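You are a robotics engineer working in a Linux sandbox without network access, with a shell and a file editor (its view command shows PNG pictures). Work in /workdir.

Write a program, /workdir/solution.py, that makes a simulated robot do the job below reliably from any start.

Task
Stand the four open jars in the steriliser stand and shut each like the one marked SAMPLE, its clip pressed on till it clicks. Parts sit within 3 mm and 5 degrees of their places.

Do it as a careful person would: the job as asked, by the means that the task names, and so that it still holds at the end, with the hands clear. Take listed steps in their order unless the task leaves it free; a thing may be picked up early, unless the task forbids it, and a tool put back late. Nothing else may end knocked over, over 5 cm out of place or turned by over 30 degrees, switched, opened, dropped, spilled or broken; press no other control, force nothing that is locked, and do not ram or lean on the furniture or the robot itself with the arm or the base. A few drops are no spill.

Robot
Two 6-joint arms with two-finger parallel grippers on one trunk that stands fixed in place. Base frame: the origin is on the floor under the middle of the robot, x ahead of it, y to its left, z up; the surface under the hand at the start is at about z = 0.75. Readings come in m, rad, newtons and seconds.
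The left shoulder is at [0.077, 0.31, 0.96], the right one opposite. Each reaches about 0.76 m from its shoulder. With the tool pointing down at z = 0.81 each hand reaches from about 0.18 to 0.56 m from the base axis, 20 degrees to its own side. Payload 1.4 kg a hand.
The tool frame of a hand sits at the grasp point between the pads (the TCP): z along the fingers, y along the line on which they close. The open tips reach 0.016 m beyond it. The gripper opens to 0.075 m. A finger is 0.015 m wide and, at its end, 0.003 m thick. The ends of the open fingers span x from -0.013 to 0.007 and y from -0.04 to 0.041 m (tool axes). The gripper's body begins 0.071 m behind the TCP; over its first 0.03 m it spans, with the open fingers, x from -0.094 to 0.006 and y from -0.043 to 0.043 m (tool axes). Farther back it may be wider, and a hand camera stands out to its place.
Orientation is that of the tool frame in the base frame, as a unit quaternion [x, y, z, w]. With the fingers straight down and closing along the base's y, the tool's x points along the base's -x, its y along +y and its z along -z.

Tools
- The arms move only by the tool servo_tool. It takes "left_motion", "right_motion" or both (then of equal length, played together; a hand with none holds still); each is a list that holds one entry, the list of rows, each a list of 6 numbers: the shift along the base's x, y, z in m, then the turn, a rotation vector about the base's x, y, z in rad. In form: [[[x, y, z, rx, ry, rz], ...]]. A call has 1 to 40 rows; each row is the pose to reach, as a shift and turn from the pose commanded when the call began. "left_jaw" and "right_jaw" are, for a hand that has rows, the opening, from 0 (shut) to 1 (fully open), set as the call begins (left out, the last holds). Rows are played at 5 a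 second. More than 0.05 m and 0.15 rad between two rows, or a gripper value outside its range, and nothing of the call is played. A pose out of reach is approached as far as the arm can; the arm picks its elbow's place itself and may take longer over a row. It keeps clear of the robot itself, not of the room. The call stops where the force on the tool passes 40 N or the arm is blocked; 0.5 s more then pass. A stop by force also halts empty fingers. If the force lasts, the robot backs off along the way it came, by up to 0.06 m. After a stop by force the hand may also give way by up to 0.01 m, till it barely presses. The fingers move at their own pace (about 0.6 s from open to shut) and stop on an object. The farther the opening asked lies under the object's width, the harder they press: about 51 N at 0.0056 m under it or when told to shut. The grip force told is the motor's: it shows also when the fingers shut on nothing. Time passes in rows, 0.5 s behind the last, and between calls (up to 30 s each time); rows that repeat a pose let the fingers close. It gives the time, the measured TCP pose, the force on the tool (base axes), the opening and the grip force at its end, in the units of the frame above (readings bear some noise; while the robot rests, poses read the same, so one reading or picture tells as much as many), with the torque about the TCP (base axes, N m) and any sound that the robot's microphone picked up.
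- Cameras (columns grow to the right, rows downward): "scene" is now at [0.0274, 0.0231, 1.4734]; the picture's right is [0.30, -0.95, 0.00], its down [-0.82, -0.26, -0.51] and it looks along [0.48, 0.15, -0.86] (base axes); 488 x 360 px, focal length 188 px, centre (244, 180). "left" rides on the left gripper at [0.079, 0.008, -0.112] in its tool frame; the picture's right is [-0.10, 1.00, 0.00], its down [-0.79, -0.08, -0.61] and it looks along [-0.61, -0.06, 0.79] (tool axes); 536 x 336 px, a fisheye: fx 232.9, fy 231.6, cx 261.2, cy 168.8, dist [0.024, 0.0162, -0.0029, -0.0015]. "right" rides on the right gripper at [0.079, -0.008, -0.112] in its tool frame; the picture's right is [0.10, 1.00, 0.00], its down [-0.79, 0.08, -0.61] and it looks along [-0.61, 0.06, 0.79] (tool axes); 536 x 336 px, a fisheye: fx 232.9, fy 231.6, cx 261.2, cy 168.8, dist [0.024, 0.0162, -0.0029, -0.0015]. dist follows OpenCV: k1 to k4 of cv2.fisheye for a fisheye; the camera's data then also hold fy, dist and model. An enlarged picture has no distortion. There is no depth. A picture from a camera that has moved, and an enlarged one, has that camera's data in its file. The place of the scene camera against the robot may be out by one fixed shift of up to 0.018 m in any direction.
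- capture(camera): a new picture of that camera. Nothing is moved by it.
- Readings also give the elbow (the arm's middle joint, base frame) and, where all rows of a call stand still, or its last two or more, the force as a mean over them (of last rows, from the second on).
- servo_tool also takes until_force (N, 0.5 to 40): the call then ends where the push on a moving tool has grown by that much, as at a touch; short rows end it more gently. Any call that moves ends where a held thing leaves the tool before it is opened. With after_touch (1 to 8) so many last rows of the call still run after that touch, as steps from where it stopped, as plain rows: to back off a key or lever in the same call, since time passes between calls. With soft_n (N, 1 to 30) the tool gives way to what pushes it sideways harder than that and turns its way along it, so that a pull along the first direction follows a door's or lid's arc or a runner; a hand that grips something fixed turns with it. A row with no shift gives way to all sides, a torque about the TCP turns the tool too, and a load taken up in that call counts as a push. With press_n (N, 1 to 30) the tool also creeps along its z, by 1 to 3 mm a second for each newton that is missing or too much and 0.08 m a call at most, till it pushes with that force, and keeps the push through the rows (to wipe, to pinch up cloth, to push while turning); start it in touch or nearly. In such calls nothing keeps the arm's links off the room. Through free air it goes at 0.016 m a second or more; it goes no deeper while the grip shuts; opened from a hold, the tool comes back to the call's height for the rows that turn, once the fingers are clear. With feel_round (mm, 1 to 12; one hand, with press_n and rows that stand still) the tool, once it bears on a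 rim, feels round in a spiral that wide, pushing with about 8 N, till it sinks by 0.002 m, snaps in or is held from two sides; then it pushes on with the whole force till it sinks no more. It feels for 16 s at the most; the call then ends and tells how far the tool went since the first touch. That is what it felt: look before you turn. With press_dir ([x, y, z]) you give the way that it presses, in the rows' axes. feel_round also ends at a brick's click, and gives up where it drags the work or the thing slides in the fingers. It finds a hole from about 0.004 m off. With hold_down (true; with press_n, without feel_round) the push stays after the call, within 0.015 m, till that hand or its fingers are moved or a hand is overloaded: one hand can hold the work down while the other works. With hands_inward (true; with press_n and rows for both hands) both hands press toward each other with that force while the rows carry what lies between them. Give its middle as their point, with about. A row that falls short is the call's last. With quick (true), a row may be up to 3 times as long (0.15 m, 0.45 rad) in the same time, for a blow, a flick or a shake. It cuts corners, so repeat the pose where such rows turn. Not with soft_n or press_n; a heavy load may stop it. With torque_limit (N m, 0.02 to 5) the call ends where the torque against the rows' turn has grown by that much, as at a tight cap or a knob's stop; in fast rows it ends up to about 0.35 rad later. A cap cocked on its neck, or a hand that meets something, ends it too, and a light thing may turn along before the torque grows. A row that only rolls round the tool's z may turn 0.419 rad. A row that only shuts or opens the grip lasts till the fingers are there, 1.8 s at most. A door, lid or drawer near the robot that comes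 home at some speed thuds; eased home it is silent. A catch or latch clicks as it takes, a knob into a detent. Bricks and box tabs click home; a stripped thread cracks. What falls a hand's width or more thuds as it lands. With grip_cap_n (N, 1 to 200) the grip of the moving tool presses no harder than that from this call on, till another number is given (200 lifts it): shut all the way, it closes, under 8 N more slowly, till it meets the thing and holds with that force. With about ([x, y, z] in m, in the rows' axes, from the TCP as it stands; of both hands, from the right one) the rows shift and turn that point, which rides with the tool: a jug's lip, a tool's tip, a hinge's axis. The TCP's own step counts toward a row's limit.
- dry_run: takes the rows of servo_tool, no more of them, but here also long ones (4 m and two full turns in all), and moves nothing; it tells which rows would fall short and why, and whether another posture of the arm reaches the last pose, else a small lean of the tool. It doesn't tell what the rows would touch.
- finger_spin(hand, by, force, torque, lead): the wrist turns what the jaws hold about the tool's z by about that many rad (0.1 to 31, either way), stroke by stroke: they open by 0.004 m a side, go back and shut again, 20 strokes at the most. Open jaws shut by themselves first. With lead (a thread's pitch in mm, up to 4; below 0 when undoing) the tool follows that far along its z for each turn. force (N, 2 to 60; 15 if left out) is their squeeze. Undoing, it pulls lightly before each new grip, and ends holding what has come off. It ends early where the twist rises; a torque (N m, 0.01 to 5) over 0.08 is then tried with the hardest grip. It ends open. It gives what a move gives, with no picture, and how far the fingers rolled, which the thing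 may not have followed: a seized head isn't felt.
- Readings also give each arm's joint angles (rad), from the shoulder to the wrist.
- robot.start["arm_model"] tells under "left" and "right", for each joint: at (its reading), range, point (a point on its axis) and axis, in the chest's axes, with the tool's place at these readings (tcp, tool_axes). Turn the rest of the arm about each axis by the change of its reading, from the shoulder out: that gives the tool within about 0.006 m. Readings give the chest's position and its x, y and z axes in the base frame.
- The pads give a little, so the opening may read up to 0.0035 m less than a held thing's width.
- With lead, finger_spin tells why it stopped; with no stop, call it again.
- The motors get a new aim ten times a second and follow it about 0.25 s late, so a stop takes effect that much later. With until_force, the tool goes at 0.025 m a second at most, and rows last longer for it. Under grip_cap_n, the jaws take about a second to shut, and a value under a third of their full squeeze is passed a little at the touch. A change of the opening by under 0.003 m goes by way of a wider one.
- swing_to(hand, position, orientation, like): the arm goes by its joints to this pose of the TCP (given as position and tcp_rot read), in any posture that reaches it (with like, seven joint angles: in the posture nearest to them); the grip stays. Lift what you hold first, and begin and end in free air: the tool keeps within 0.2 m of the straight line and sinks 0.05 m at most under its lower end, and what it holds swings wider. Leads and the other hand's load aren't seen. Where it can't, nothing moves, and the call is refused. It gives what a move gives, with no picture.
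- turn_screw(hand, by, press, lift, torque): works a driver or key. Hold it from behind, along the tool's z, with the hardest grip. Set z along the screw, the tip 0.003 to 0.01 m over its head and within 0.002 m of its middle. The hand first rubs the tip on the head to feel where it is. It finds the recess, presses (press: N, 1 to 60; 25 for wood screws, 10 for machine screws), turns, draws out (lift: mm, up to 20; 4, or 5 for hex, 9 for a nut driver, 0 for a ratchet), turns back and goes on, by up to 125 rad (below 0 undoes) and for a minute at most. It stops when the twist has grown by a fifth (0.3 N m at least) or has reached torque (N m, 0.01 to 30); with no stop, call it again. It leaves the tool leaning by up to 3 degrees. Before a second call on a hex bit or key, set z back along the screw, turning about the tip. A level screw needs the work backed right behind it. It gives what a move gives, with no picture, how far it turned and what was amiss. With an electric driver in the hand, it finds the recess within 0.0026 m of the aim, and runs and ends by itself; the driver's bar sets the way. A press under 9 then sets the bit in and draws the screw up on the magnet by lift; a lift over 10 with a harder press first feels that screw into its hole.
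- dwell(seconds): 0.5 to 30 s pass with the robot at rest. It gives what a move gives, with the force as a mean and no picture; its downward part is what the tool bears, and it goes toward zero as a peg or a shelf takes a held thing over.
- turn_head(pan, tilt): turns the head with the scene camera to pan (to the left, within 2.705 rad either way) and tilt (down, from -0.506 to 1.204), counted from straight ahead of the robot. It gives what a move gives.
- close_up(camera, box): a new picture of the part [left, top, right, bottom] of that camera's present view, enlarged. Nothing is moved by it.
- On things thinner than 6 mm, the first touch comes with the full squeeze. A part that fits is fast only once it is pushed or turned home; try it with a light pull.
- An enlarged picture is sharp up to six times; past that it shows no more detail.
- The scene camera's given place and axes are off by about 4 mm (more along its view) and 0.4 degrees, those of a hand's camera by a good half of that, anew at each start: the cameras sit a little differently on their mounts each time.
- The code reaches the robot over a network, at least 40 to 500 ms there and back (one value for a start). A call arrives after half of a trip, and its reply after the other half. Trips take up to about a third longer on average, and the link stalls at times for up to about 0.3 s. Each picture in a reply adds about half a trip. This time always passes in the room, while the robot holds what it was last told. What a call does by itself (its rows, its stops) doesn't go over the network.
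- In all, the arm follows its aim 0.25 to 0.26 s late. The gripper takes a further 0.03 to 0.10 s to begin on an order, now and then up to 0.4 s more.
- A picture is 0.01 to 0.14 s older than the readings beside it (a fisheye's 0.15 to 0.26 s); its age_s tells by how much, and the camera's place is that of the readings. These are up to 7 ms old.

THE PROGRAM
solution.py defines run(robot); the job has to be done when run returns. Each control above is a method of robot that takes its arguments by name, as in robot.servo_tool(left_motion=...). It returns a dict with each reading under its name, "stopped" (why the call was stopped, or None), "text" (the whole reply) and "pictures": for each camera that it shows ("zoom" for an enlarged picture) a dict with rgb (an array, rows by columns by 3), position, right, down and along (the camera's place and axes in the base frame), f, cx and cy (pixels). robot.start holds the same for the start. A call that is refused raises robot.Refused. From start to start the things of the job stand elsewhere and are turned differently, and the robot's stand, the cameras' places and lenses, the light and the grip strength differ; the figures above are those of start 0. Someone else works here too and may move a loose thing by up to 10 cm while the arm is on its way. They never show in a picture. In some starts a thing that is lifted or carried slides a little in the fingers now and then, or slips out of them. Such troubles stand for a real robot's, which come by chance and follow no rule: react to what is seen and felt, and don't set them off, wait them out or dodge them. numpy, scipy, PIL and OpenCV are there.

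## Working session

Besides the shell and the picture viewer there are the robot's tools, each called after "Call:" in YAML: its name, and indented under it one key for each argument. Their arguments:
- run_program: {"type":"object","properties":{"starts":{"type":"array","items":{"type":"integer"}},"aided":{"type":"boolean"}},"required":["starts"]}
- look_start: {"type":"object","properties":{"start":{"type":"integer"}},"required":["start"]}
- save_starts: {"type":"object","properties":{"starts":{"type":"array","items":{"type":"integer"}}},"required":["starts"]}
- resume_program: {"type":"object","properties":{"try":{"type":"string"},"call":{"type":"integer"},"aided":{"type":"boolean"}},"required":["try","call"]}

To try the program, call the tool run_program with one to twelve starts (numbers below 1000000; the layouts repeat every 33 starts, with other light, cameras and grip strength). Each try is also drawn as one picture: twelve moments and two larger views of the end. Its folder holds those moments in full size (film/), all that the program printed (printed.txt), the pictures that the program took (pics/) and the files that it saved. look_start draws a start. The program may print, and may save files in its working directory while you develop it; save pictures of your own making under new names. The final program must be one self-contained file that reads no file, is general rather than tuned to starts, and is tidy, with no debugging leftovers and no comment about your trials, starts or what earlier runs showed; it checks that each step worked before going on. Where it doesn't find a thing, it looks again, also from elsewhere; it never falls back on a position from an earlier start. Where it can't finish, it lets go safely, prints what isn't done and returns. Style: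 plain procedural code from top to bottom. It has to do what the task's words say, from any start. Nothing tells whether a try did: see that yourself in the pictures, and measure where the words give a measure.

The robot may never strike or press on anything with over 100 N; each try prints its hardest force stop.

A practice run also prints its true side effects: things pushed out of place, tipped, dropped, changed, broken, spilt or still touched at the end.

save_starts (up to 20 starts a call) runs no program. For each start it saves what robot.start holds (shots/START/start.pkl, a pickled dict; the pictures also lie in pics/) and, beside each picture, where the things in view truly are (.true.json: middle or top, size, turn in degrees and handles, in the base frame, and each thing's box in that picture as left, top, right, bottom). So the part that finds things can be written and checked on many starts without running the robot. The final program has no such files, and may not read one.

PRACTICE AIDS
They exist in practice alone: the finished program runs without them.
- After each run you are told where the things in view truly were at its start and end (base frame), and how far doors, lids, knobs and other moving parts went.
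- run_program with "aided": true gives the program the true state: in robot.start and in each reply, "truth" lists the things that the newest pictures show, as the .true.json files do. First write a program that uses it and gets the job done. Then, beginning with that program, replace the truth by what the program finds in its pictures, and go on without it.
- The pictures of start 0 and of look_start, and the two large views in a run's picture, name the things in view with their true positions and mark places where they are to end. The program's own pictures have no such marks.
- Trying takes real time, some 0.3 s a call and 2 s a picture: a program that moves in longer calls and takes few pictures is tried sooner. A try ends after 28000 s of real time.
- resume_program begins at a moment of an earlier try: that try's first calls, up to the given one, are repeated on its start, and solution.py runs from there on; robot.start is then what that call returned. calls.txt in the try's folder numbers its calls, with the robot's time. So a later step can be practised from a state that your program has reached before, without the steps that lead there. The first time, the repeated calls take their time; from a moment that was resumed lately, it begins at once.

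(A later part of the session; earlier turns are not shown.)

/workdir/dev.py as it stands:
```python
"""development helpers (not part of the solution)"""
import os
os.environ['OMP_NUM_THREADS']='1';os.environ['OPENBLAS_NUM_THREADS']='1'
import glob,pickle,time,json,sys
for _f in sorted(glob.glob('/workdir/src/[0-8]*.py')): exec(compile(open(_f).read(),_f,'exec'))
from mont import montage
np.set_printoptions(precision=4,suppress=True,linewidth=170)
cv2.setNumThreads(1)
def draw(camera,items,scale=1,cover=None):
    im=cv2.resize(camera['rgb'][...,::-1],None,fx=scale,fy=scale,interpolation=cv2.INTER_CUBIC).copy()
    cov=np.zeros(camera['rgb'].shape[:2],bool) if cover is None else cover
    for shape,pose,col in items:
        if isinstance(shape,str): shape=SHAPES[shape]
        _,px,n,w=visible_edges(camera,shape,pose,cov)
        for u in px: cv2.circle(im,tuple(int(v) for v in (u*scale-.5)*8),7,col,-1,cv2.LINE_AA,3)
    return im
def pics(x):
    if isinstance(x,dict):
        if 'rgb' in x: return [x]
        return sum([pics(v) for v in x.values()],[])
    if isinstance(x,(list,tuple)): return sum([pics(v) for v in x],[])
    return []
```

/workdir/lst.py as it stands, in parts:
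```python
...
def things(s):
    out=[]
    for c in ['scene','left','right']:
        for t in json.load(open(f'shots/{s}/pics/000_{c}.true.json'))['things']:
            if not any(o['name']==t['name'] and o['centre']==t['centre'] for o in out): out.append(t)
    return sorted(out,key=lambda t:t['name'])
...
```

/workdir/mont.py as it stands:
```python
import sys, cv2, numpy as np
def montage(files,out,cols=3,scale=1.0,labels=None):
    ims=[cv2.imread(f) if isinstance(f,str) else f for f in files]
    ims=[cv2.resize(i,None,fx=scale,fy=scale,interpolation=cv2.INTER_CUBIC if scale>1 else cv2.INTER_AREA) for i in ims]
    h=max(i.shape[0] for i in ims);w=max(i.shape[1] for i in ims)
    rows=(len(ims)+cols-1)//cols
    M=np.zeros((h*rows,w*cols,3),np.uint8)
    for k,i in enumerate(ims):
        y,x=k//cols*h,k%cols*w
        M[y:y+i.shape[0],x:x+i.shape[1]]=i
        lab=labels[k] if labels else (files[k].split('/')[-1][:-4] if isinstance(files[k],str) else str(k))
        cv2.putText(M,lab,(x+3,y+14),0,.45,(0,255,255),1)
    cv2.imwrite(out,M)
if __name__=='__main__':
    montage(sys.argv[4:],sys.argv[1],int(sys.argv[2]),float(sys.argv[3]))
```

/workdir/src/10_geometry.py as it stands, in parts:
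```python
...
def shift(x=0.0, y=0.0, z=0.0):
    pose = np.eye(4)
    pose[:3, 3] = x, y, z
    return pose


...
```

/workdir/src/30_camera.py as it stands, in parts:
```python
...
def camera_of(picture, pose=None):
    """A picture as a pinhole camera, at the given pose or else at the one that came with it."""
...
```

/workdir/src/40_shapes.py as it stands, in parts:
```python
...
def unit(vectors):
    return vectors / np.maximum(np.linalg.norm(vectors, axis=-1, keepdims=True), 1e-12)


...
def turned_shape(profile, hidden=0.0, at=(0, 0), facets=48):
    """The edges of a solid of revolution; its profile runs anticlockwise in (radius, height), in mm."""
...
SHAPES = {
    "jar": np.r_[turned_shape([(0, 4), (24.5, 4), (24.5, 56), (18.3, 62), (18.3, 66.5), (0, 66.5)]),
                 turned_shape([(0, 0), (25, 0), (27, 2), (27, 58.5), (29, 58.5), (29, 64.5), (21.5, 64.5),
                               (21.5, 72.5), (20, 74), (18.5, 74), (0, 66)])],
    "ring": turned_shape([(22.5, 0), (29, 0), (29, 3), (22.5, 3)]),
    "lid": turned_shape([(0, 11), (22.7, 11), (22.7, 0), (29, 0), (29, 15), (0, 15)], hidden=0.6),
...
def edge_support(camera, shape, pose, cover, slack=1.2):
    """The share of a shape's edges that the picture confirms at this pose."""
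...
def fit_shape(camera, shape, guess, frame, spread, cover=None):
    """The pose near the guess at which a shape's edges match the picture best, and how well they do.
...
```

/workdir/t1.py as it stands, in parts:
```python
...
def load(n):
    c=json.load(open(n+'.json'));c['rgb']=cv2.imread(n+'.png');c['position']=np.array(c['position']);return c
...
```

```bash
cd /workdir && cat src/60_calibration.py src/65_survey.py && cat exp/d3.py
```

```text
# ---------------------------------------------------------------- calibration on the stand

HOLE_PITCH = 0.01194
CUP_PLACES = [(x, y) for x in (0.048, -0.048) for y in (0.048, -0.048)]
STAND_SHAPE = np.concatenate([turned_shape([(0, -3), (108, -3), (108, 0), (0, 0)], facets=96)]
                             + [SHAPES["cup"] + np.r_[place, np.zeros(13)] for place in CUP_PLACES])
FINGERTIP_OUTLINE = np.array([(6, 7.5, -10), (6, 5.8, 0), (6, 3, 15), (6, 0, 15), (-4.5, 0, 15), (-13, 0, 6),
                              (-19, 0, -2), (-25.5, 0, -12)]) / 1000


def find_holes(camera, stand, reach):
    """The places of small round dark spots at the level of the stand's plate, in the stand's frame."""
    fine = 0.0005
    axis = np.arange(-reach, reach, fine)
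    grey = camera["rgb"].astype(np.float32).mean(axis=2)
    top = cv2.GaussianBlur(sample(grey, project(camera, moved(stand, level_grid(axis, axis, 0.0)))), (0, 0), 1)
    ground = cv2.morphologyEx(top, cv2.MORPH_CLOSE, cv2.getStructuringElement(cv2.MORPH_ELLIPSE, (17, 17)))
    dark = 1 - top / (ground + 1)
    _, labels, boxes, _ = cv2.connectedComponentsWithStats((dark > 0.25).astype(np.uint8))
    spots = []
    for label, (left, up, width, height, area) in enumerate(boxes):
        if 20 < area < 130 and area > 0.62 * width * height and max(width, height) < 1.45 * min(width, height):
            window = np.s_[up:up + height, left:left + width]
            weights = (labels[window] == label) * np.clip(dark[window] - 0.25, 0, 0.2)
            spots.append((np.mgrid[window] * weights).sum(axis=(1, 2)) / weights.sum())
    return np.reshape(spots, (-1, 2)) * fine - reach


def number_holes(spots):
    """Grid numbers for the spots, counted from one in their midst, and which spots lie on the grid."""
    distances, neighbours = cKDTree(spots).query(spots, 5)
    regular = (np.abs(distances[:, 1:] / HOLE_PITCH - 1) < 0.25).all(axis=1)
    if regular.sum() < 4:
        return spots, np.zeros(len(spots), bool)
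    away = np.linalg.norm(spots - np.median(spots[regular], axis=0), axis=1)
    first = np.argmin(np.where(regular, away, np.inf))
    links = (spots[neighbours[first, 1:]] - spots[first]) @ [1, 1j]
    numbers = (spots - spots[first]) @ [1, 1j] / (links**4).mean()**0.25
    numbers, away = np.c_[numbers.real, numbers.imag], np.linalg.norm(spots - spots[first], axis=1)
    for radius, slack in ((0.022, 0.3), (0.035, 0.2), (0.05, 0.15), (0.08, 0.12), (0.2, 0.1), (0.2, 0.06)):
        good = (away < radius) & (np.abs(numbers - np.rint(numbers)).max(axis=1) < slack)
        mapping = cv2.findHomography(spots[good], np.rint(numbers[good]))[0] if good.sum() > 4 else None
        if mapping is None:
            return spots, np.zeros(len(spots), bool)
        numbers = cv2.perspectiveTransform(spots[None], mapping)[0]
    return np.rint(numbers), good


def sight_stand(camera, stand):
    """The camera's pose in the stand's frame, from the holes and the cups; None if they don't show."""
    spots = find_holes(camera, stand, 0.15)
    numbers, good = number_holes(spots) if len(spots) >= 30 else (spots, np.zeros(0, bool))
    if good.sum() < 30:
        return None
    pixels = project(camera, moved(stand, np.c_[spots[good], np.zeros(good.sum())]))
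    numbers = numbers[good] + np.rint((spots[good] / HOLE_PITCH - numbers[good]).mean(axis=0))
    holes, rough = np.c_[numbers * HOLE_PITCH, np.zeros(len(numbers))], np.linalg.inv(stand) @ camera["pose"]
    solution = least_squares(lambda step: (project(dict(camera, pose=as_pose(step) @ rough), holes) - pixels).ravel(),
                             np.zeros(6), loss="cauchy", f_scale=0.2, x_scale=0.01)
    seen, cover = dict(camera, pose=as_pose(solution.x) @ rough), np.zeros(camera["rgb"].shape[:2], bool)
    middles = [shift(i * HOLE_PITCH, j * HOLE_PITCH) for i in range(-5, 6) for j in range(-5, 6)]
    supports = [edge_support(seen, STAND_SHAPE, middle, cover, slack=1.5) for middle in middles]
    return np.linalg.inv(middles[np.argmax(supports)]) @ seen["pose"] if max(supports) > 0.4 else None


def viewpoints(arm, stand):
    """Joints from which the hand camera sees the stand well, each unlike those before it."""
    way = stand[:3, 3] - arm["base"]
    facing = shift(*arm["base"][:2]) @ turn("z", np.arctan2(way[1], way[0]))
    poses = np.array([facing @ shift(out, aside, z) @ turn("z", heading) @ turn("y", -lean) @ DOWN
                      for out in np.arange(0.22, 0.66, 0.04) for aside in (-0.1, 0, 0.1) for z in (0.93, 0.99)
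                      for heading in (-0.7, -0.35, 0, 0.35, 0.7) for lean in (-0.3, 0, 0.3, 0.55, 0.75)])
    joints, cameras = joints_for(arm, poses), poses @ arm["mount"]
    sight = stand[:3, 3] - cameras[:, :3, 3]
    local = np.einsum("nij,ni->nj", cameras[:, :3, :3], unit(sight))
    good = ((room_in_joints(joints) > 0.15) & (unit(sight)[:, 2] < -0.55) & (np.linalg.norm(sight, axis=1) < 0.42)
            & (np.abs(local[:, 0]) < 0.25) & (local[:, 1] < -0.1) & (local[:, 1] > -0.45) & (poses[:, 0, 3] > 0.27))
    joints = joints[good]
    chosen = [joints[np.argmin(np.linalg.norm(joints - np.median(joints, axis=0), axis=1))]]
    for _ in range(9):
        chosen.append(joints[np.argmax(cKDTree(chosen).query(joints)[0])])
    return chosen


def fit_arm(arm, stand, views, mount):
    """Set the arm's joint offsets, origin and camera mount so that they explain its views of the stand."""
    spread = np.array([8, 5, 5, 35, 35, 35, 18, 15, 3, 0.4, 0.4, 0.4, 4, 4, 4]) / 1000

    def errors(values):
        arm["offsets"], arm["origin"], step = np.split(values * spread, [6, 9])
        arm["mount"] = as_pose(step) @ mount
        misses = [step_between(stand, tool_pose(arm, joints) @ arm["mount"] @ np.linalg.inv(seen))
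                  for joints, seen in views]
        return np.r_[(np.array(misses) / [6e-4, 6e-4, 8e-4, 2e-3, 2e-3, 2e-3]).ravel(), values]

    errors(least_squares(errors, np.zeros(15), loss="soft_l1", f_scale=3).x)


def mount_by_fingertips(robot, arm):
    """The hand camera's pose in the tool frame, from where it sees the open fingers; None if it doesn't."""
    camera = dict(hand_view(robot, arm, tool_pose(arm)[:3, 3], 0.058), pose=arm["mount"])
    outline = FINGERTIP_OUTLINE + [0, arm["opening"] / 2, 0]
    shape = np.array([row for mirror in ([1, 1, 1], [1, -1, 1]) for start, end in zip(outline, outline[1:])
                      for row in edge(start * mirror, end * mirror, np.zeros((2, 3)), 1, 1)])
    fingers, support = fit_shape(camera, shape, np.eye(4), np.eye(4), [0.003, 0.003, 0.004, 0, 0, 0])
    return np.linalg.inv(fingers) @ arm["mount"] if support > 0.65 else None


def calibrate(robot, arm, stand, heights):
    """Find where the arm truly stands against its readings; False if it cannot see enough for that."""
    mount, views = None, []
    for joints in viewpoints(arm, stand):
        travel(robot, arm, joints, heights, opening=FULL_OPENING)
        if mount is None:
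            mount = mount_by_fingertips(robot, arm)
        seen = sight_stand(hand_view(robot, arm, stand[:3, 3], 0.125), stand)
        if seen is not None:
            views.append((arm["joints"], seen))
        if views and mount is not None:
            fit_arm(arm, stand, views, mount)
            if len(views) >= 5:
                break
    return mount is not None and len(views) >= 3


# ---------------------------------------------------------------- finding things with the scene camera

SURVEY_FOCAL = 800


def stitched(tiles):
    """One camera from enlarged pictures that share a pose and a focal length."""
    size = np.array(tiles[0]["rgb"].shape[1::-1])
    centres = np.array([tile["centre"] / tile["f"] * SURVEY_FOCAL for tile in tiles])
    centre = centres.max(axis=0)
    width, height = np.ceil(centre - centres.min(axis=0) + size).astype(int)
    pixels = np.dstack(np.meshgrid(np.arange(width), np.arange(height))) + 0.5
    total, weights = np.zeros((height, width, 3)), np.zeros((height, width, 1))
    for tile in tiles:
        inside = (pixels - centre) / SURVEY_FOCAL * tile["f"] + tile["centre"]
        weight = np.maximum(np.minimum(inside, size - inside).min(axis=2, keepdims=True), 1e-3)
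        total += sample(tile["rgb"], inside) * weight
        weights += weight
    return {"pose": tiles[0]["pose"], "f": SURVEY_FOCAL, "centre": centre, "rgb": (total / weights).astype(np.float32)}


import pickle,time
def run(robot):
    log={'rep':[],'stair':[]};rng=np.random.default_rng(0)
    arms=[new_arm(n,robot.start) for n in ('left','right')]
    heights=np.full((len(MAP_X),len(MAP_Y)),.85,np.float32)
    park(robot,arms[0],heights);a=arms[1]
    for k in range(2):
        T=shift(*a['base'][:2],.89)@turn('z',.6)@shift((.44,.58)[k])@turn('y',-(.17,.6)[k])@DOWN
        q=joints_for(a,T[None])[0];travel(robot,a,q,heights);L=SENSE*FRICTION_BAND*.42
        for name,ru,soft in (('A',1,1),('B',1,3),('C',1,6),('D',2,3),('E',2,6),('F',.5,3)):
            for rep in range(6):
                aim=q+L+rng.normal(0,.004,6)
                behind,taut=[aim-SENSE*(RUN_UP*ru+FRICTION_BAND*s) for s in (1,.3)]
                rows=eased(a,[a['command'],behind],4)+[behind]+eased(a,[behind,taut],2)+eased(a,[taut,aim],soft)+[aim]
                play(robot,a,rows);log['rep'].append((k,name,a['command']-a['joints'],a['joints']))
        for j in (1,2,3):
            arrive(robot,a,q);c=a['joints']+(SENSE*0);c[j]=a['command'][j]
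            play(robot,a,[c])
            for rep in range(14):
                c=c.copy();c[j]+=SENSE[j]*.003;play(robot,a,[c]);log['stair'].append((k,j,c,a['joints']))
    pickle.dump((log,a),open('log.pkl','wb'))
```

View /workdir/start0/pics/000_scene.png

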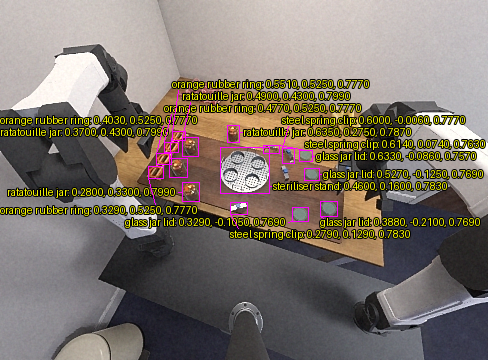

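```bash
cd /workdir && cat t10.py; cat t18.py; cat exp/d1.py; cat lst.py; ls exp pics runs | head -150
```

```text
from dev import *
a=pics(pickle.load(open('runs/010_start3/e2.pkl','rb')))
ims=[]
for k,kind,P,mid,px,yaw in ((2,'lid',[.342,-.177,.762],.008,(262,205),0),(3,'clip',[.423,-.138,.762],.03,(262,255),.3),(4,'clip',[.423,-.138,.762],.03,(255,275),.3),(5,'jar',[.578,.218,.75],.037,(305,265),0),(6,'jar',[.337,.285,.762],.066,(275,272),0),(7,'ring',[.348,.475,.776],.002,(262,278),0)):
    c=camera_of(a[k]);P=np.array(P)+[0,0,mid]
    ray=c['pose'][:3,:3]@np.r_[(np.array(px)-c['centre'])/c['f'],1];p=c['pose'][:3,3]+unit(ray)*np.linalg.norm(P-c['pose'][:3,3])
    g=shift(*p)@shift(z=-mid)@turn('z',yaw);t=time.time()
    pose,s=fit_shape(c,SHAPES[kind],g,shift(*p),[.005,.005,.005,.08,.08,.3 if kind=='clip' else 0])
    print(kind,round(s,2),step_between(g,pose),round(time.time()-t,2))
    ims.append(draw(c,[(kind,pose,(255,255,0))]))
montage(ims,'pics/m.png',3,1)
from dev import *
a=pics(pickle.load(open('runs/010_start3/e2.pkl','rb')));b=pics(pickle.load(open('runs/010_start36/e2.pkl','rb')))
def crop(p,box,s):
    im=p['rgb'][box[1]:box[3],box[0]:box[2],::-1].astype(np.float32);im=(im-np.percentile(im,1))/(np.percentile(im,99.5)-np.percentile(im,1))
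    return cv2.resize((im.clip(0,1)**.8*255).astype(np.uint8),None,fx=s,fy=s,interpolation=cv2.INTER_CUBIC)[::-1,::-1].copy()
montage([crop(a[2],(60,50,470,350),1.9),crop(a[1],(70,0,480,320),1.9),crop(a[0],(140,0,536,300),1.9),crop(a[3],(60,50,470,360),1.9)],'pics/m.png',2,1)
import pickle,time
def run(robot):
    log={'cal':[],'tips':[],'moves':[]}
    arms=[new_arm(n,robot.start) for n in ('left','right')]
    heights=np.full((len(MAP_X),len(MAP_Y)),.885,np.float32)
    for a in arms: park(robot,a,heights)
    robot.turn_head(pan=.15,tilt=1.03)
    scene=camera_of(robot.capture(camera='scene')['pictures']['scene'])
    tiles=[scene_view(robot,scene,[x,y,.77],800) for x in (.64,.34) for y in (.47,.10,-.27)]
    log['scene']=scene;log['tiles']=tiles;log['truth']=robot.start['truth']
    tr=robot.start['truth'];tr=tr['things'] if isinstance(tr,dict) else tr
    t=[t for t in tr if 'stand' in t['name']][0]
    stand=shift(*t['centre'][:2],PLATE)@turn('z',np.radians((t['yaw']+45)%90-45))
    log['standview']=scene_view(robot,scene,stand[:3,3],1100)
    global sight_stand
    old=sight_stand
    try:
      for a in arms:
        def spy(camera,stand):
            seen=old(camera,stand);camera.pop('log',0)
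            log['cal'].append((a['name'],camera,a['joints'],a['command'],seen,stand))
            if sum(c[0]==a['name'] for c in log['cal']) in (1,4):
                c=hand_view(robot,a,tool_pose(a)[:3,3],.058);c['mount']=m0;log['tips'].append((a['name'],c,a['opening']))
            return seen
        sight_stand=spy;m0=a['mount'].copy()
        ok=calibrate(robot,a,stand,heights)
        e=[]
        for k in range(3):
            d=stand[:3,3]-a['base'];az=np.arctan2(d[1],d[0])+(k-1)*.15;r=(.35,.5,.6)[k]
            T=shift(*a['base'][:2],.9)@turn('z',az)@shift(r)@turn('y',-(0,.35,.65)[k])@DOWN
            h=hover_joints(a,T,.04);travel(robot,a,h,heights);hv=step_between(T,tool_pose(a))
            T=shift(*np.random.normal(0,.0015,3))@T
            global play
            oldplay=play
            def spyplay(*x,**y):
                r=oldplay(*x,**y);log['moves'].append((a['name'],k,step_between(tool_pose(a),T),a['command']-a['joints'],hv));return r
            play=spyplay;m=creep(robot,a,T,.0007);play=oldplay;e.append(np.linalg.norm(m)*1e3)
        log[a['name']]={k:v for k,v in a.items() if k!='lens'}
        print(a['name'],ok,sum(c[0]==a['name'] for c in log['cal']),np.round(e,1))
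        park(robot,a,heights)
    finally: pickle.dump(log,open('log.pkl','wb'))
import json,sys,glob
def things(s):
    out=[]
    for c in ['scene','left','right']:
        for t in json.load(open(f'shots/{s}/pics/000_{c}.true.json'))['things']:
            if not any(o['name']==t['name'] and o['centre']==t['centre'] for o in out): out.append(t)
    return sorted(out,key=lambda t:t['name'])
if __name__=='__main__':
  for s in sys.argv[1:]:
    print('start',s)
    for t in things(s):
        print('  ',{k:v for k,v in t.items() if k not in('box',)})
exp:
base.py
d1.py
d2.py
d3.py
e1.py
e2.py
e3.py
survey.py

pics:
cal.pkl
e2.png
m.png
ortho24.png
plan1.png
plan2.png
surveys.pkl

runs:
002_start1
004_start0
005_start1
006_start2
006_start4
007_start3
008_start3
009_start3
010_start3
010_start36
011_start7
012_start0
012_start10
012_start13
012_start16
012_start19
012_start2
012_start22
012_start23
012_start29
012_start4
012_start6
012_start8
013_start23
014_start23
```

```bash
cd /workdir && cat exp/survey.py; cat > /tmp/v.py <<'E'
import sys; sys.path.insert(0,'/workdir')
from dev import *
S=pickle.load(open('/workdir/pics/surveys.pkl','rb'))
print(S.keys(), S[0].keys(), S[0]['view']['rgb'].shape)
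ims=[S[s]['view']['rgb'][...,::-1].astype(np.uint8) for s in (0,6)]
cv2.imwrite('/workdir/pics/m.png',np.vstack([im[:620,:1300] for im in ims]))
for t in S[6]['truth']: print(t)
E
python3 /tmp/v.py
```

```text
def run(robot):
    park(robot,'left');park(robot,'right')
    robot.turn_head(pan=0.15,tilt=1.03)
    c=robot.capture(camera='scene')['pictures']['scene']
    out=[c]
    z=800/c['f'];w,h=488/z,360/z
    for x in (.64,.34):
        for y in (.47,.10,-.27):
            u=project(c,[x,y,.77])[0]
            out.append(robot.close_up(camera='scene',box=[float(v) for v in (u[0]-w/2,u[1]-h/2,u[0]+w/2,u[1]+h/2)])['pictures']['zoom'])
    pickle.dump(out,open('survey.pkl','wb'))
dict_keys([0, 2, 4, 6, 8, 10, 13, 16, 19, 22, 23, 29]) dict_keys(['scene', 'tiles', 'stand', 'truth', 'view']) (688, 1249, 3)Traceback (most recent call last):
  File "/tmp/v.py", line 6, in <module>
    cv2.imwrite('/workdir/pics/m.png',np.vstack([im[:620,:1300] for im in ims]))
                                      ~~~~~~~~~^^^^^^^^^^^^^^^^^^^^^^^^^^^^^^^^
    return _nx.concatenate(arrs, 0, dtype=dtype, casting=casting)
           ~~~~~~~~~~~~~~~^^^^^^^^^^^^^^^^^^^^^^^^^^^^^^^^^^^^^^^
ValueError: all the input array dimensions except for the concatenation axis must match exactly, but along dimension 1, the array at index 0 has size 1249 and the array at index 1 has size 1248
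```

```bash
cd /workdir && sed -i 's/im\[:620,:1300\]/im[:620,:1240]/' /tmp/v.py && python3 /tmp/v.py
```

```text
dict_keys([0, 2, 4, 6, 8, 10, 13, 16, 19, 22, 23, 29]) dict_keys(['scene', 'tiles', 'stand', 'truth', 'view']) (688, 1249, 3)
{'name': 'steriliser stand', 'centre': [0.41, 0.01, 0.783], 'size': [0.216, 0.216, 0.043], 'yaw': -90.0, 'tilt': 0, 'foot_top_z': [0.762, 0.805]}
{'name': 'ratatouille jar', 'centre': [0.455, 0.187, 0.799], 'size': [0.058, 0.058, 0.074], 'yaw': 1.0, 'tilt': 0, 'foot_top_z': [0.762, 0.836]}
{'name': 'orange rubber ring', 'centre': [0.279, 0.375, 0.777], 'size': [0.058, 0.057, 0.003], 'yaw': 90.0, 'tilt': 0, 'foot_top_z': [0.776, 0.779]}
{'name': 'glass jar lid', 'centre': [0.227, 0.067, 0.769], 'size': [0.058, 0.058, 0.015], 'yaw': -137.0, 'tilt': 0, 'foot_top_z': [0.762, 0.777]}
{'name': 'ratatouille jar', 'centre': [0.242, 0.159, 0.799], 'size': [0.058, 0.058, 0.074], 'yaw': 80.0, 'tilt': 0, 'foot_top_z': [0.762, 0.836]}
{'name': 'orange rubber ring', 'centre': [0.353, 0.375, 0.777], 'size': [0.058, 0.057, 0.003], 'yaw': 105.0, 'tilt': 0, 'foot_top_z': [0.776, 0.779]}
{'name': 'glass jar lid', 'centre': [0.25, -0.297, 0.769], 'size': [0.058, 0.058, 0.015], 'yaw': 38.0, 'tilt': 0, 'foot_top_z': [0.762, 0.777]}
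{'name': 'ratatouille jar', 'centre': [0.58, 0.04, 0.787], 'size': [0.058, 0.058, 0.074], 'yaw': 28.0, 'tilt': 0, 'foot_top_z': [0.75, 0.824]}
{'name': 'orange rubber ring', 'centre': [0.427, 0.375, 0.777], 'size': [0.058, 0.057, 0.003], 'yaw': 120.0, 'tilt': 0, 'foot_top_z': [0.776, 0.779]}
{'name': 'glass jar lid', 'centre': [0.283, -0.209, 0.769], 'size': [0.058, 0.058, 0.015], 'yaw': -13.0, 'tilt': 0, 'foot_top_z': [0.762, 0.777]}
{'name': 'ratatouille jar', 'centre': [0.621, 0.203, 0.778], 'size': [0.058, 0.058, 0.074], 'yaw': -102.0, 'tilt': 88, 'foot_top_z': [0.743, 0.812]}
{'name': 'orange rubber ring', 'centre': [0.501, 0.375, 0.777], 'size': [0.058, 0.057, 0.003], 'yaw': 135.0, 'tilt': 0, 'foot_top_z': [0.776, 0.779]}
{'name': 'glass jar lid', 'centre': [0.25, -0.12, 0.769], 'size': [0.058, 0.058, 0.015], 'yaw': -78.0, 'tilt': 0, 'foot_top_z': [0.762, 0.777]}
{'name': 'steel spring clip', 'centre': [0.55, -0.265, 0.777], 'size': [0.07, 0.016, 0.042], 'yaw': 83.0, 'tilt': 10, 'foot_top_z': [0.75, 0.804]}
{'name': 'steel spring clip', 'centre': [0.569, -0.321, 0.777], 'size': [0.07, 0.016, 0.042], 'yaw': -5.0, 'tilt': 10, 'foot_top_z': [0.75, 0.804]}
{'name': 'steel spring clip', 'centre': [0.466, -0.161, 0.783], 'size': [0.07, 0.016, 0.042], 'yaw': -167.0, 'tilt': 0, 'foot_top_z': [0.762, 0.804]}
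```

View /workdir/pics/m.png

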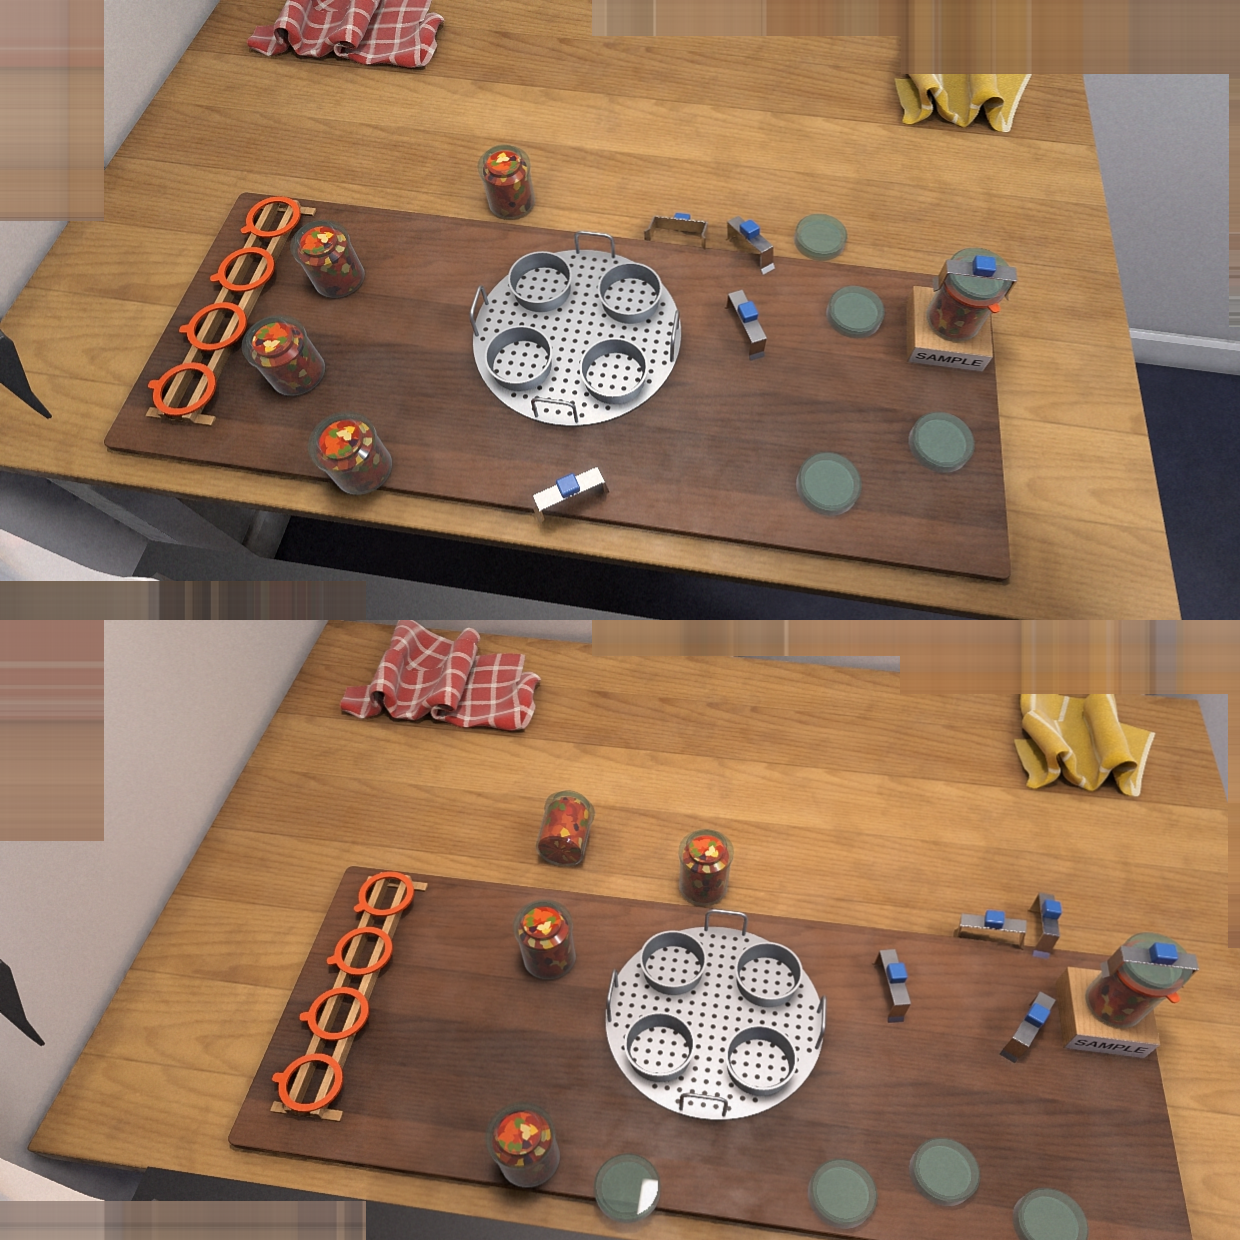

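```bash
cd /workdir && cat > /tmp/v.py <<'E'
import sys; sys.path.insert(0,'/workdir')
import os; os.chdir('/workdir')
from lst import things
import numpy as np
for s in range(33):
    T=things(s); o=f'{s:2d} '
    for k,n in (('S','stand'),('J','ratat'),('R','ring'),('L','lid'),('C','clip')):
        L=[t for t in T if n in t['name'] and not (k=='R' and 'spring' in t['name'])]
        if k=='R': L=sorted(L,key=lambda t:t['centre'][0]);L=[L[0],L[-1]]
        o+=k+' '.join('%d,%d%s'%(round(t['centre'][0]*100),round(t['centre'][1]*100),'/%d'%t['tilt'] if t['tilt']>2 else '') for t in L)+' '
    print(o)
E
python3 /tmp/v.py
```

```text
 0 S46,16 J28,33 37,43 64,28 49,43 R33,52 55,52 L63,-9 39,-21 33,-10 53,-12 C28,13 61,7/102 60,-1/10 
 1 S51,6 J39,27 32,6 70,6 54,33 R38,42 60,42 L32,15 37,-20 40,-29 69,-3 C70,-22 56,-20 47,-14 
 2 S46,16 J68,34/88 52,35 63,24 28,24 R33,52 55,52 L30,-20 32,-10 27,2 53,-10 C63,-1 41,-21 30,15 
 3 S41,11 J34,28 24,29 58,22 22,12 R27,47 50,48 L34,-18 25,-9 58,-10 58,-21 C50,-7 42,-14 59,-1 
 4 S46,6 J35,23 28,11 64,14 46,21 R33,42 55,42 L26,-2/24 35,-21 37,-31 64,-7 C40,-10 52,-20 64,-18/180 
 5 S51,6 J44,27 33,16 60,24 68,13 R38,42 60,42 L36,-10 33,-19 36,-30 46,-20 C64,-15/10 69,-21 47,-27 
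 6 S41,1 J46,19 24,16 58,4 62,20/88 R28,38 50,38 L23,7 25,-30 28,-21 25,-12 C55,-26/10 57,-32/10 47,-16 
 7 S51,16 J33,36 70,36 68,21 52,35 R38,52 60,52 L35,10 32,-10 46,-1 46,-13 C32,19 60,-2 70,-14 
 8 S46,16 J32,32 37,43 62,32 49,33 R33,52 55,52 L28,5 31,-7 48,-2 61,-8/17 C28,19/10 64,4 50,-12 
 9 S51,11 J38,28 42,38 60,30 70,24 R38,48 60,48 L32,13 33,-14 60,-11 48,-18 C66,1 46,-8 67,15/10 
10 S46,5 J32,23 54,23 72,25/88 68,16 R38,42 60,42 L54,-22 33,-20 68,-22 38,-29 C68,-13 57,-12 63,-1/10 
11 S51,17 J72,14/88 68,35 56,35 45,38 R38,54 60,54 L37,-8 47,-17 33,20 32,3 C41,3 58,-1 38,-19 
12 S56,16 J46,33 47,43 55,31 73,29 R43,52 65,52 L39,24 40,-12 74,-16 38,14 C39,-18/10 74,4 71,15/10 
13 S57,1 J67,19/11 32,22 34,7 53,29 R37,39 59,38 L32,-24 33,-34 40,-5 44,-24 C43,-34 32,-2 55,-16 
14 S50,14 J36,33 63,35 68,26 53,41 R37,51 59,51 L32,-3 35,-17 32,6 69,3 C70,-3 54,-3 48,-2 
15 S47,20 J32,39 37,48 56,41 27,29 R33,57 55,57 L27,2 32,-15 30,13 42,-10 C63,4 64,-5 65,27 
16 S44,0 J36,21 23,17 28,4 54,21 R28,38 50,38 L22,-12 23,-32 38,-16 57,-17/13 C33,-33 46,-15 57,-29 
17 S41,5 J28,22 57,22 44,22 44,32 R28,41 50,41 L26,-30 23,-16 38,-13 52,-11 C57,-2/10 27,-4 56,-20 
18 S41,11 J32,28 32,38 50,28 22,24 R28,48 50,48 L29,-23 24,-11 50,-10 40,-6 C28,8 58,-20 48,-19 
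19 S46,13 J38,32 27,30 49,30 49,40 R33,49 55,49 L27,4 32,-20 30,16 62,-13/13 C42,-24 40,-13 64,25 
20 S50,4 J32,23 42,21 68,24 50,25 R38,41 60,41 L35,-17 32,-31 32,1 63,-14 C52,-22 46,-21 69,-24 
21 S34,5 J24,22 34,34 51,22 38,23 R30,43 52,43 L55,4 23,-16 37,-11 34,-29 C36,-20 51,13 52,-8 
22 S41,6 J24,2 32,33 32,24 53,25 R28,42 50,42 L35,-10 56,-20/19 24,15 22,-13 C51,-11 43,-16 56,-3/10 
23 S41,5 J22,18 33,22 47,25 63,23/88 R28,42 51,41 L25,-21 43,-11 28,-11 40,-20 C57,-25/102 53,-16/10 30,-32 
24 S45,5 J34,23 36,32 52,26 64,24 R32,42 54,42 L34,-12 39,-30 55,-12 28,-22 C62,-28 53,-20 29,1 
25 S46,21 J29,30 37,48 45,37 49,48 R33,57 55,57 L28,-2 27,17 41,-14 63,0 C47,0 64,9 38,0 
26 S52,14 J57,32 43,41 33,34 68,26 R39,51 61,50 L40,-22 33,-6 33,14 46,-12 C70,5 49,-21 56,-13 
27 S46,11 J30,27 27,10 53,29 63,29 R33,48 55,48 L38,-6 28,-24 64,-7 29,-7 C38,-25 28,0/10 61,11/10 
28 S41,11 J23,15 35,30 61,30/88 22,25 R28,48 50,48 L22,-5 24,-21 45,-6 59,-3 C37,-18 57,-10/10 60,12 
29 S46,7 J49,25 37,25 60,24 28,17 R34,44 56,43 L30,-18 28,-27 62,-5/12 43,-10 C30,4 42,-20 62,12/10 
30 S40,22 J25,14 23,24 30,38 53,39 R28,59 50,58 L60,-6 26,-4 41,1 50,5 C59,17 23,-12 30,-12 
31 S46,6 J28,6 29,24 67,25/88 46,25 R33,42 55,42 L32,-29 27,-16 62,-28 64,-10 C51,-14 42,-11 43,-27 
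32 S41,16 J24,30 32,43 58,10 60,31 R28,52 50,52 L27,-2 21,-16/25 26,16 35,-18 C56,21/10 51,-6 56,-9/10 
```

```bash
cd /workdir && cat > /tmp/v.py <<'E'
import sys; sys.path.insert(0,'/workdir')
from dev import *
a=pics(pickle.load(open('/workdir/runs/010_start3/e2.pkl','rb')))
def crop(p,box,s):
    im=p['rgb'][box[1]:box[3],box[0]:box[2],::-1].astype(np.float32);im=(im-np.percentile(im,1))/(np.percentile(im,99.5)-np.percentile(im,1))
    return cv2.resize((im.clip(0,1)**.8*255).astype(np.uint8),None,fx=s,fy=s,interpolation=cv2.INTER_CUBIC)[::-1,::-1].copy()
montage([crop(a[2],(60,50,470,350),1.6),crop(a[1],(70,0,480,420),1.2)],'/workdir/pics/m.png',2,1)
E
python3 /tmp/v.py
```

```text
(no output)
```

View /workdir/pics/m.png

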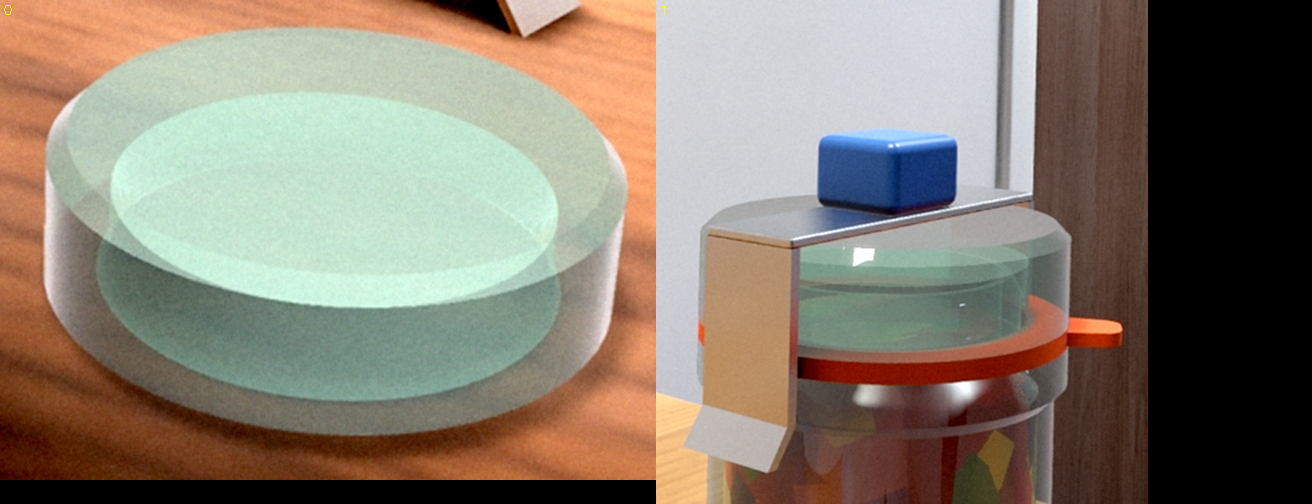

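```bash
cd /workdir && cat > t19.py <<'E'
from dev import *
from scipy.optimize import minimize
a=pics(pickle.load(open('runs/010_start3/e2.pkl','rb')));b=pics(pickle.load(open('runs/010_start36/e2.pkl','rb')))
def circle(r,z,n=96):
    t=np.arange(n)*2*np.pi/n
    return np.c_[r/1e3*np.cos(t),r/1e3*np.sin(t),np.full(n,z/1e3),-np.sin(t),np.cos(t),0*t,np.zeros((n,6)),np.ones((n,3))]
ims=[]
for src in (a,b):
    c=camera_of(src[2]);P=np.array([.342,-.177,.762])+[0,0,.008];cov=np.zeros((536,536),bool)
    ray=c['pose'][:3,:3]@np.r_[(np.array((262,205))-c['centre'])/c['f'],1];p=c['pose'][:3,3]+unit(ray)*np.linalg.norm(P-c['pose'][:3,3])
    g=shift(*p)@shift(z=-.008)
    sh=turned_shape([(0,0),(29,0),(29,13),(27,15),(0,15)])
    pose,s=fit_shape(c,sh,g,shift(*p),[.008,.008,.008,.08,.08,0],cov);print(s)
    R=np.arange(20,30.1,.1);Z=np.arange(-1,16.1,.1)
    M=np.array([[edge_support(c,circle(r,z),pose,cov,.8) for r in R] for z in Z])
    from scipy.ndimage import maximum_filter
    for i,j in zip(*np.nonzero((M==maximum_filter(M,9))&(M>.17))): print('  r %.1f z %.1f %.2f'%(R[j],Z[i],M[i,j]))
    ims.append(draw(c,[(sh,pose,(255,255,0))]))
montage(ims,'pics/m.png',2,1)
E
python3 t19.py
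```

```text
0.717510250678742
  r 23.7 z -0.1 0.42
  r 29.0 z -0.0 0.46
  r 29.1 z 3.7 0.18
  r 22.6 z 9.0 0.59
  r 29.0 z 13.0 0.55
  r 29.8 z 13.6 0.36
  r 27.0 z 15.0 0.51
0.7564020555969406
  r 23.7 z -0.0 0.48
  r 29.0 z -0.0 0.49
  r 25.7 z 1.4 0.17
  r 28.1 z 3.0 0.17
  r 29.1 z 3.7 0.19
  r 29.1 z 5.8 0.18
  r 22.5 z 9.0 0.63
  r 26.0 z 11.1 0.17
  r 29.0 z 13.0 0.57
  r 29.9 z 13.7 0.39
  r 27.0 z 15.0 0.55
```

```bash
cd /workdir && cat > t19.py <<'E'
from dev import *
from scipy.ndimage import maximum_filter
a=pics(pickle.load(open('runs/010_start3/e2.pkl','rb')));b=pics(pickle.load(open('runs/010_start36/e2.pkl','rb')))
def circle(r,z,n=96):
    t=np.arange(n)*2*np.pi/n
    return np.c_[r/1e3*np.cos(t),r/1e3*np.sin(t),np.full(n,z/1e3),-np.sin(t),np.cos(t),0*t,np.zeros((n,6)),np.ones((n,3))]
ims=[]
for src in (a,b):
  for k,kind,P,mid,px,yaw in ((5,'jar',[.578,.218,.75],.037,(305,265),0),(6,'jar',[.337,.285,.762],.066,(275,272),0),(7,'ring',[.348,.475,.776],.002,(262,278),0)):
    c=camera_of(src[k]);P=np.array(P)+[0,0,mid];cov=np.zeros((536,536),bool)
    ray=c['pose'][:3,:3]@np.r_[(np.array(px)-c['centre'])/c['f'],1];p=c['pose'][:3,3]+unit(ray)*np.linalg.norm(P-c['pose'][:3,3])
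    g=shift(*p)@shift(z=-mid)
    pose,s=fit_shape(c,SHAPES[kind],g,shift(*p),[.008,.008,.008,.08,.08,0],cov);print(kind,k,s)
    R=np.arange(16,31,.2);Z=np.arange(-1,76 if kind=='jar' else 5,.25)
    M=np.array([[edge_support(c,circle(r,z,48),pose,cov,.9) for r in R] for z in Z])
    print(' | '.join('%.1f,%.1f %.2f'%(R[j],Z[i],M[i,j]) for i,j in zip(*np.nonzero((M==maximum_filter(M,7))&(M>.33)))))
    if src is a: ims.append(draw(c,[(kind,pose,(255,255,0))]))
montage(ims,'pics/m.png',3,1)
E
python3 t19.py
```

```text
jar 5 0.28059739917248366
24.8,58.0 0.37 | 28.6,58.5 0.37 | 27.0,59.0 0.35 | 18.8,59.5 0.36 | 19.2,60.8 0.34 | 23.0,62.8 0.34 | 24.2,62.8 0.34 | 18.2,63.0 0.36 | 19.4,63.0 0.39 | 16.2,63.5 0.39 | 21.2,64.5 0.37 | 18.4,66.2 0.49 | 18.6,67.5 0.36 | 17.2,67.8 0.37
jar 6 0.6085896292120392
24.2,43.5 0.34 | 20.8,47.0 0.37 | 24.4,51.2 0.34 | 24.6,53.0 0.34 | 21.2,54.8 0.42 | 24.6,55.5 0.55 | 29.6,55.8 0.37 | 27.0,56.0 0.42 | 20.8,56.2 0.40 | 29.2,57.2 0.44 | 24.6,58.5 0.37 | 19.2,62.5 0.46 | 21.6,64.0 0.55 | 29.0,64.2 0.84 | 18.2,66.5 0.80 | 21.2,67.8 0.49 | 21.4,70.0 0.57 | 21.4,73.2 0.56 | 18.6,73.8 0.52 | 20.0,75.0 0.58 | 20.8,75.0 0.42
ring 7 0.8152610725873646
22.4,0.2 0.71 | 22.4,3.2 0.91 | 29.0,3.2 0.83
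jar 5 0.2885751638330417
16.0,49.5 0.35 | 17.2,49.8 0.37 | 18.8,50.0 0.37 | 25.8,51.2 0.37 | 16.6,56.5 0.35 | 20.6,57.5 0.43 | 22.2,57.8 0.47 | 25.0,58.2 0.34 | 16.0,58.8 0.48 | 17.0,59.0 0.47 | 18.2,59.2 0.46 | 16.0,61.5 0.40 | 18.8,62.0 0.33 | 28.6,62.8 0.33 | 21.4,63.2 0.34 | 19.6,63.5 0.35 | 16.6,63.8 0.46 | 18.6,64.0 0.37 | 22.8,64.8 0.40 | 16.2,65.2 0.44
jar 6 0.6229033637497695
24.6,51.0 0.39 | 21.4,53.2 0.41 | 24.6,53.5 0.40 | 20.8,55.5 0.39 | 24.6,55.8 0.52 | 27.0,56.0 0.33 | 29.2,57.5 0.34 | 19.4,61.5 0.42 | 21.6,62.2 0.49 | 21.6,64.2 0.50 | 29.0,64.5 0.80 | 21.2,66.2 0.48 | 18.2,66.8 0.74 | 21.2,68.5 0.42 | 21.4,70.0 0.44 | 21.4,73.0 0.58 | 18.6,74.0 0.64 | 20.0,75.0 0.53
ring 7 0.7613145271048418
22.4,0.2 0.72 | 29.2,2.8 0.80 | 22.4,3.0 0.87 | 21.2,4.5 0.36
```

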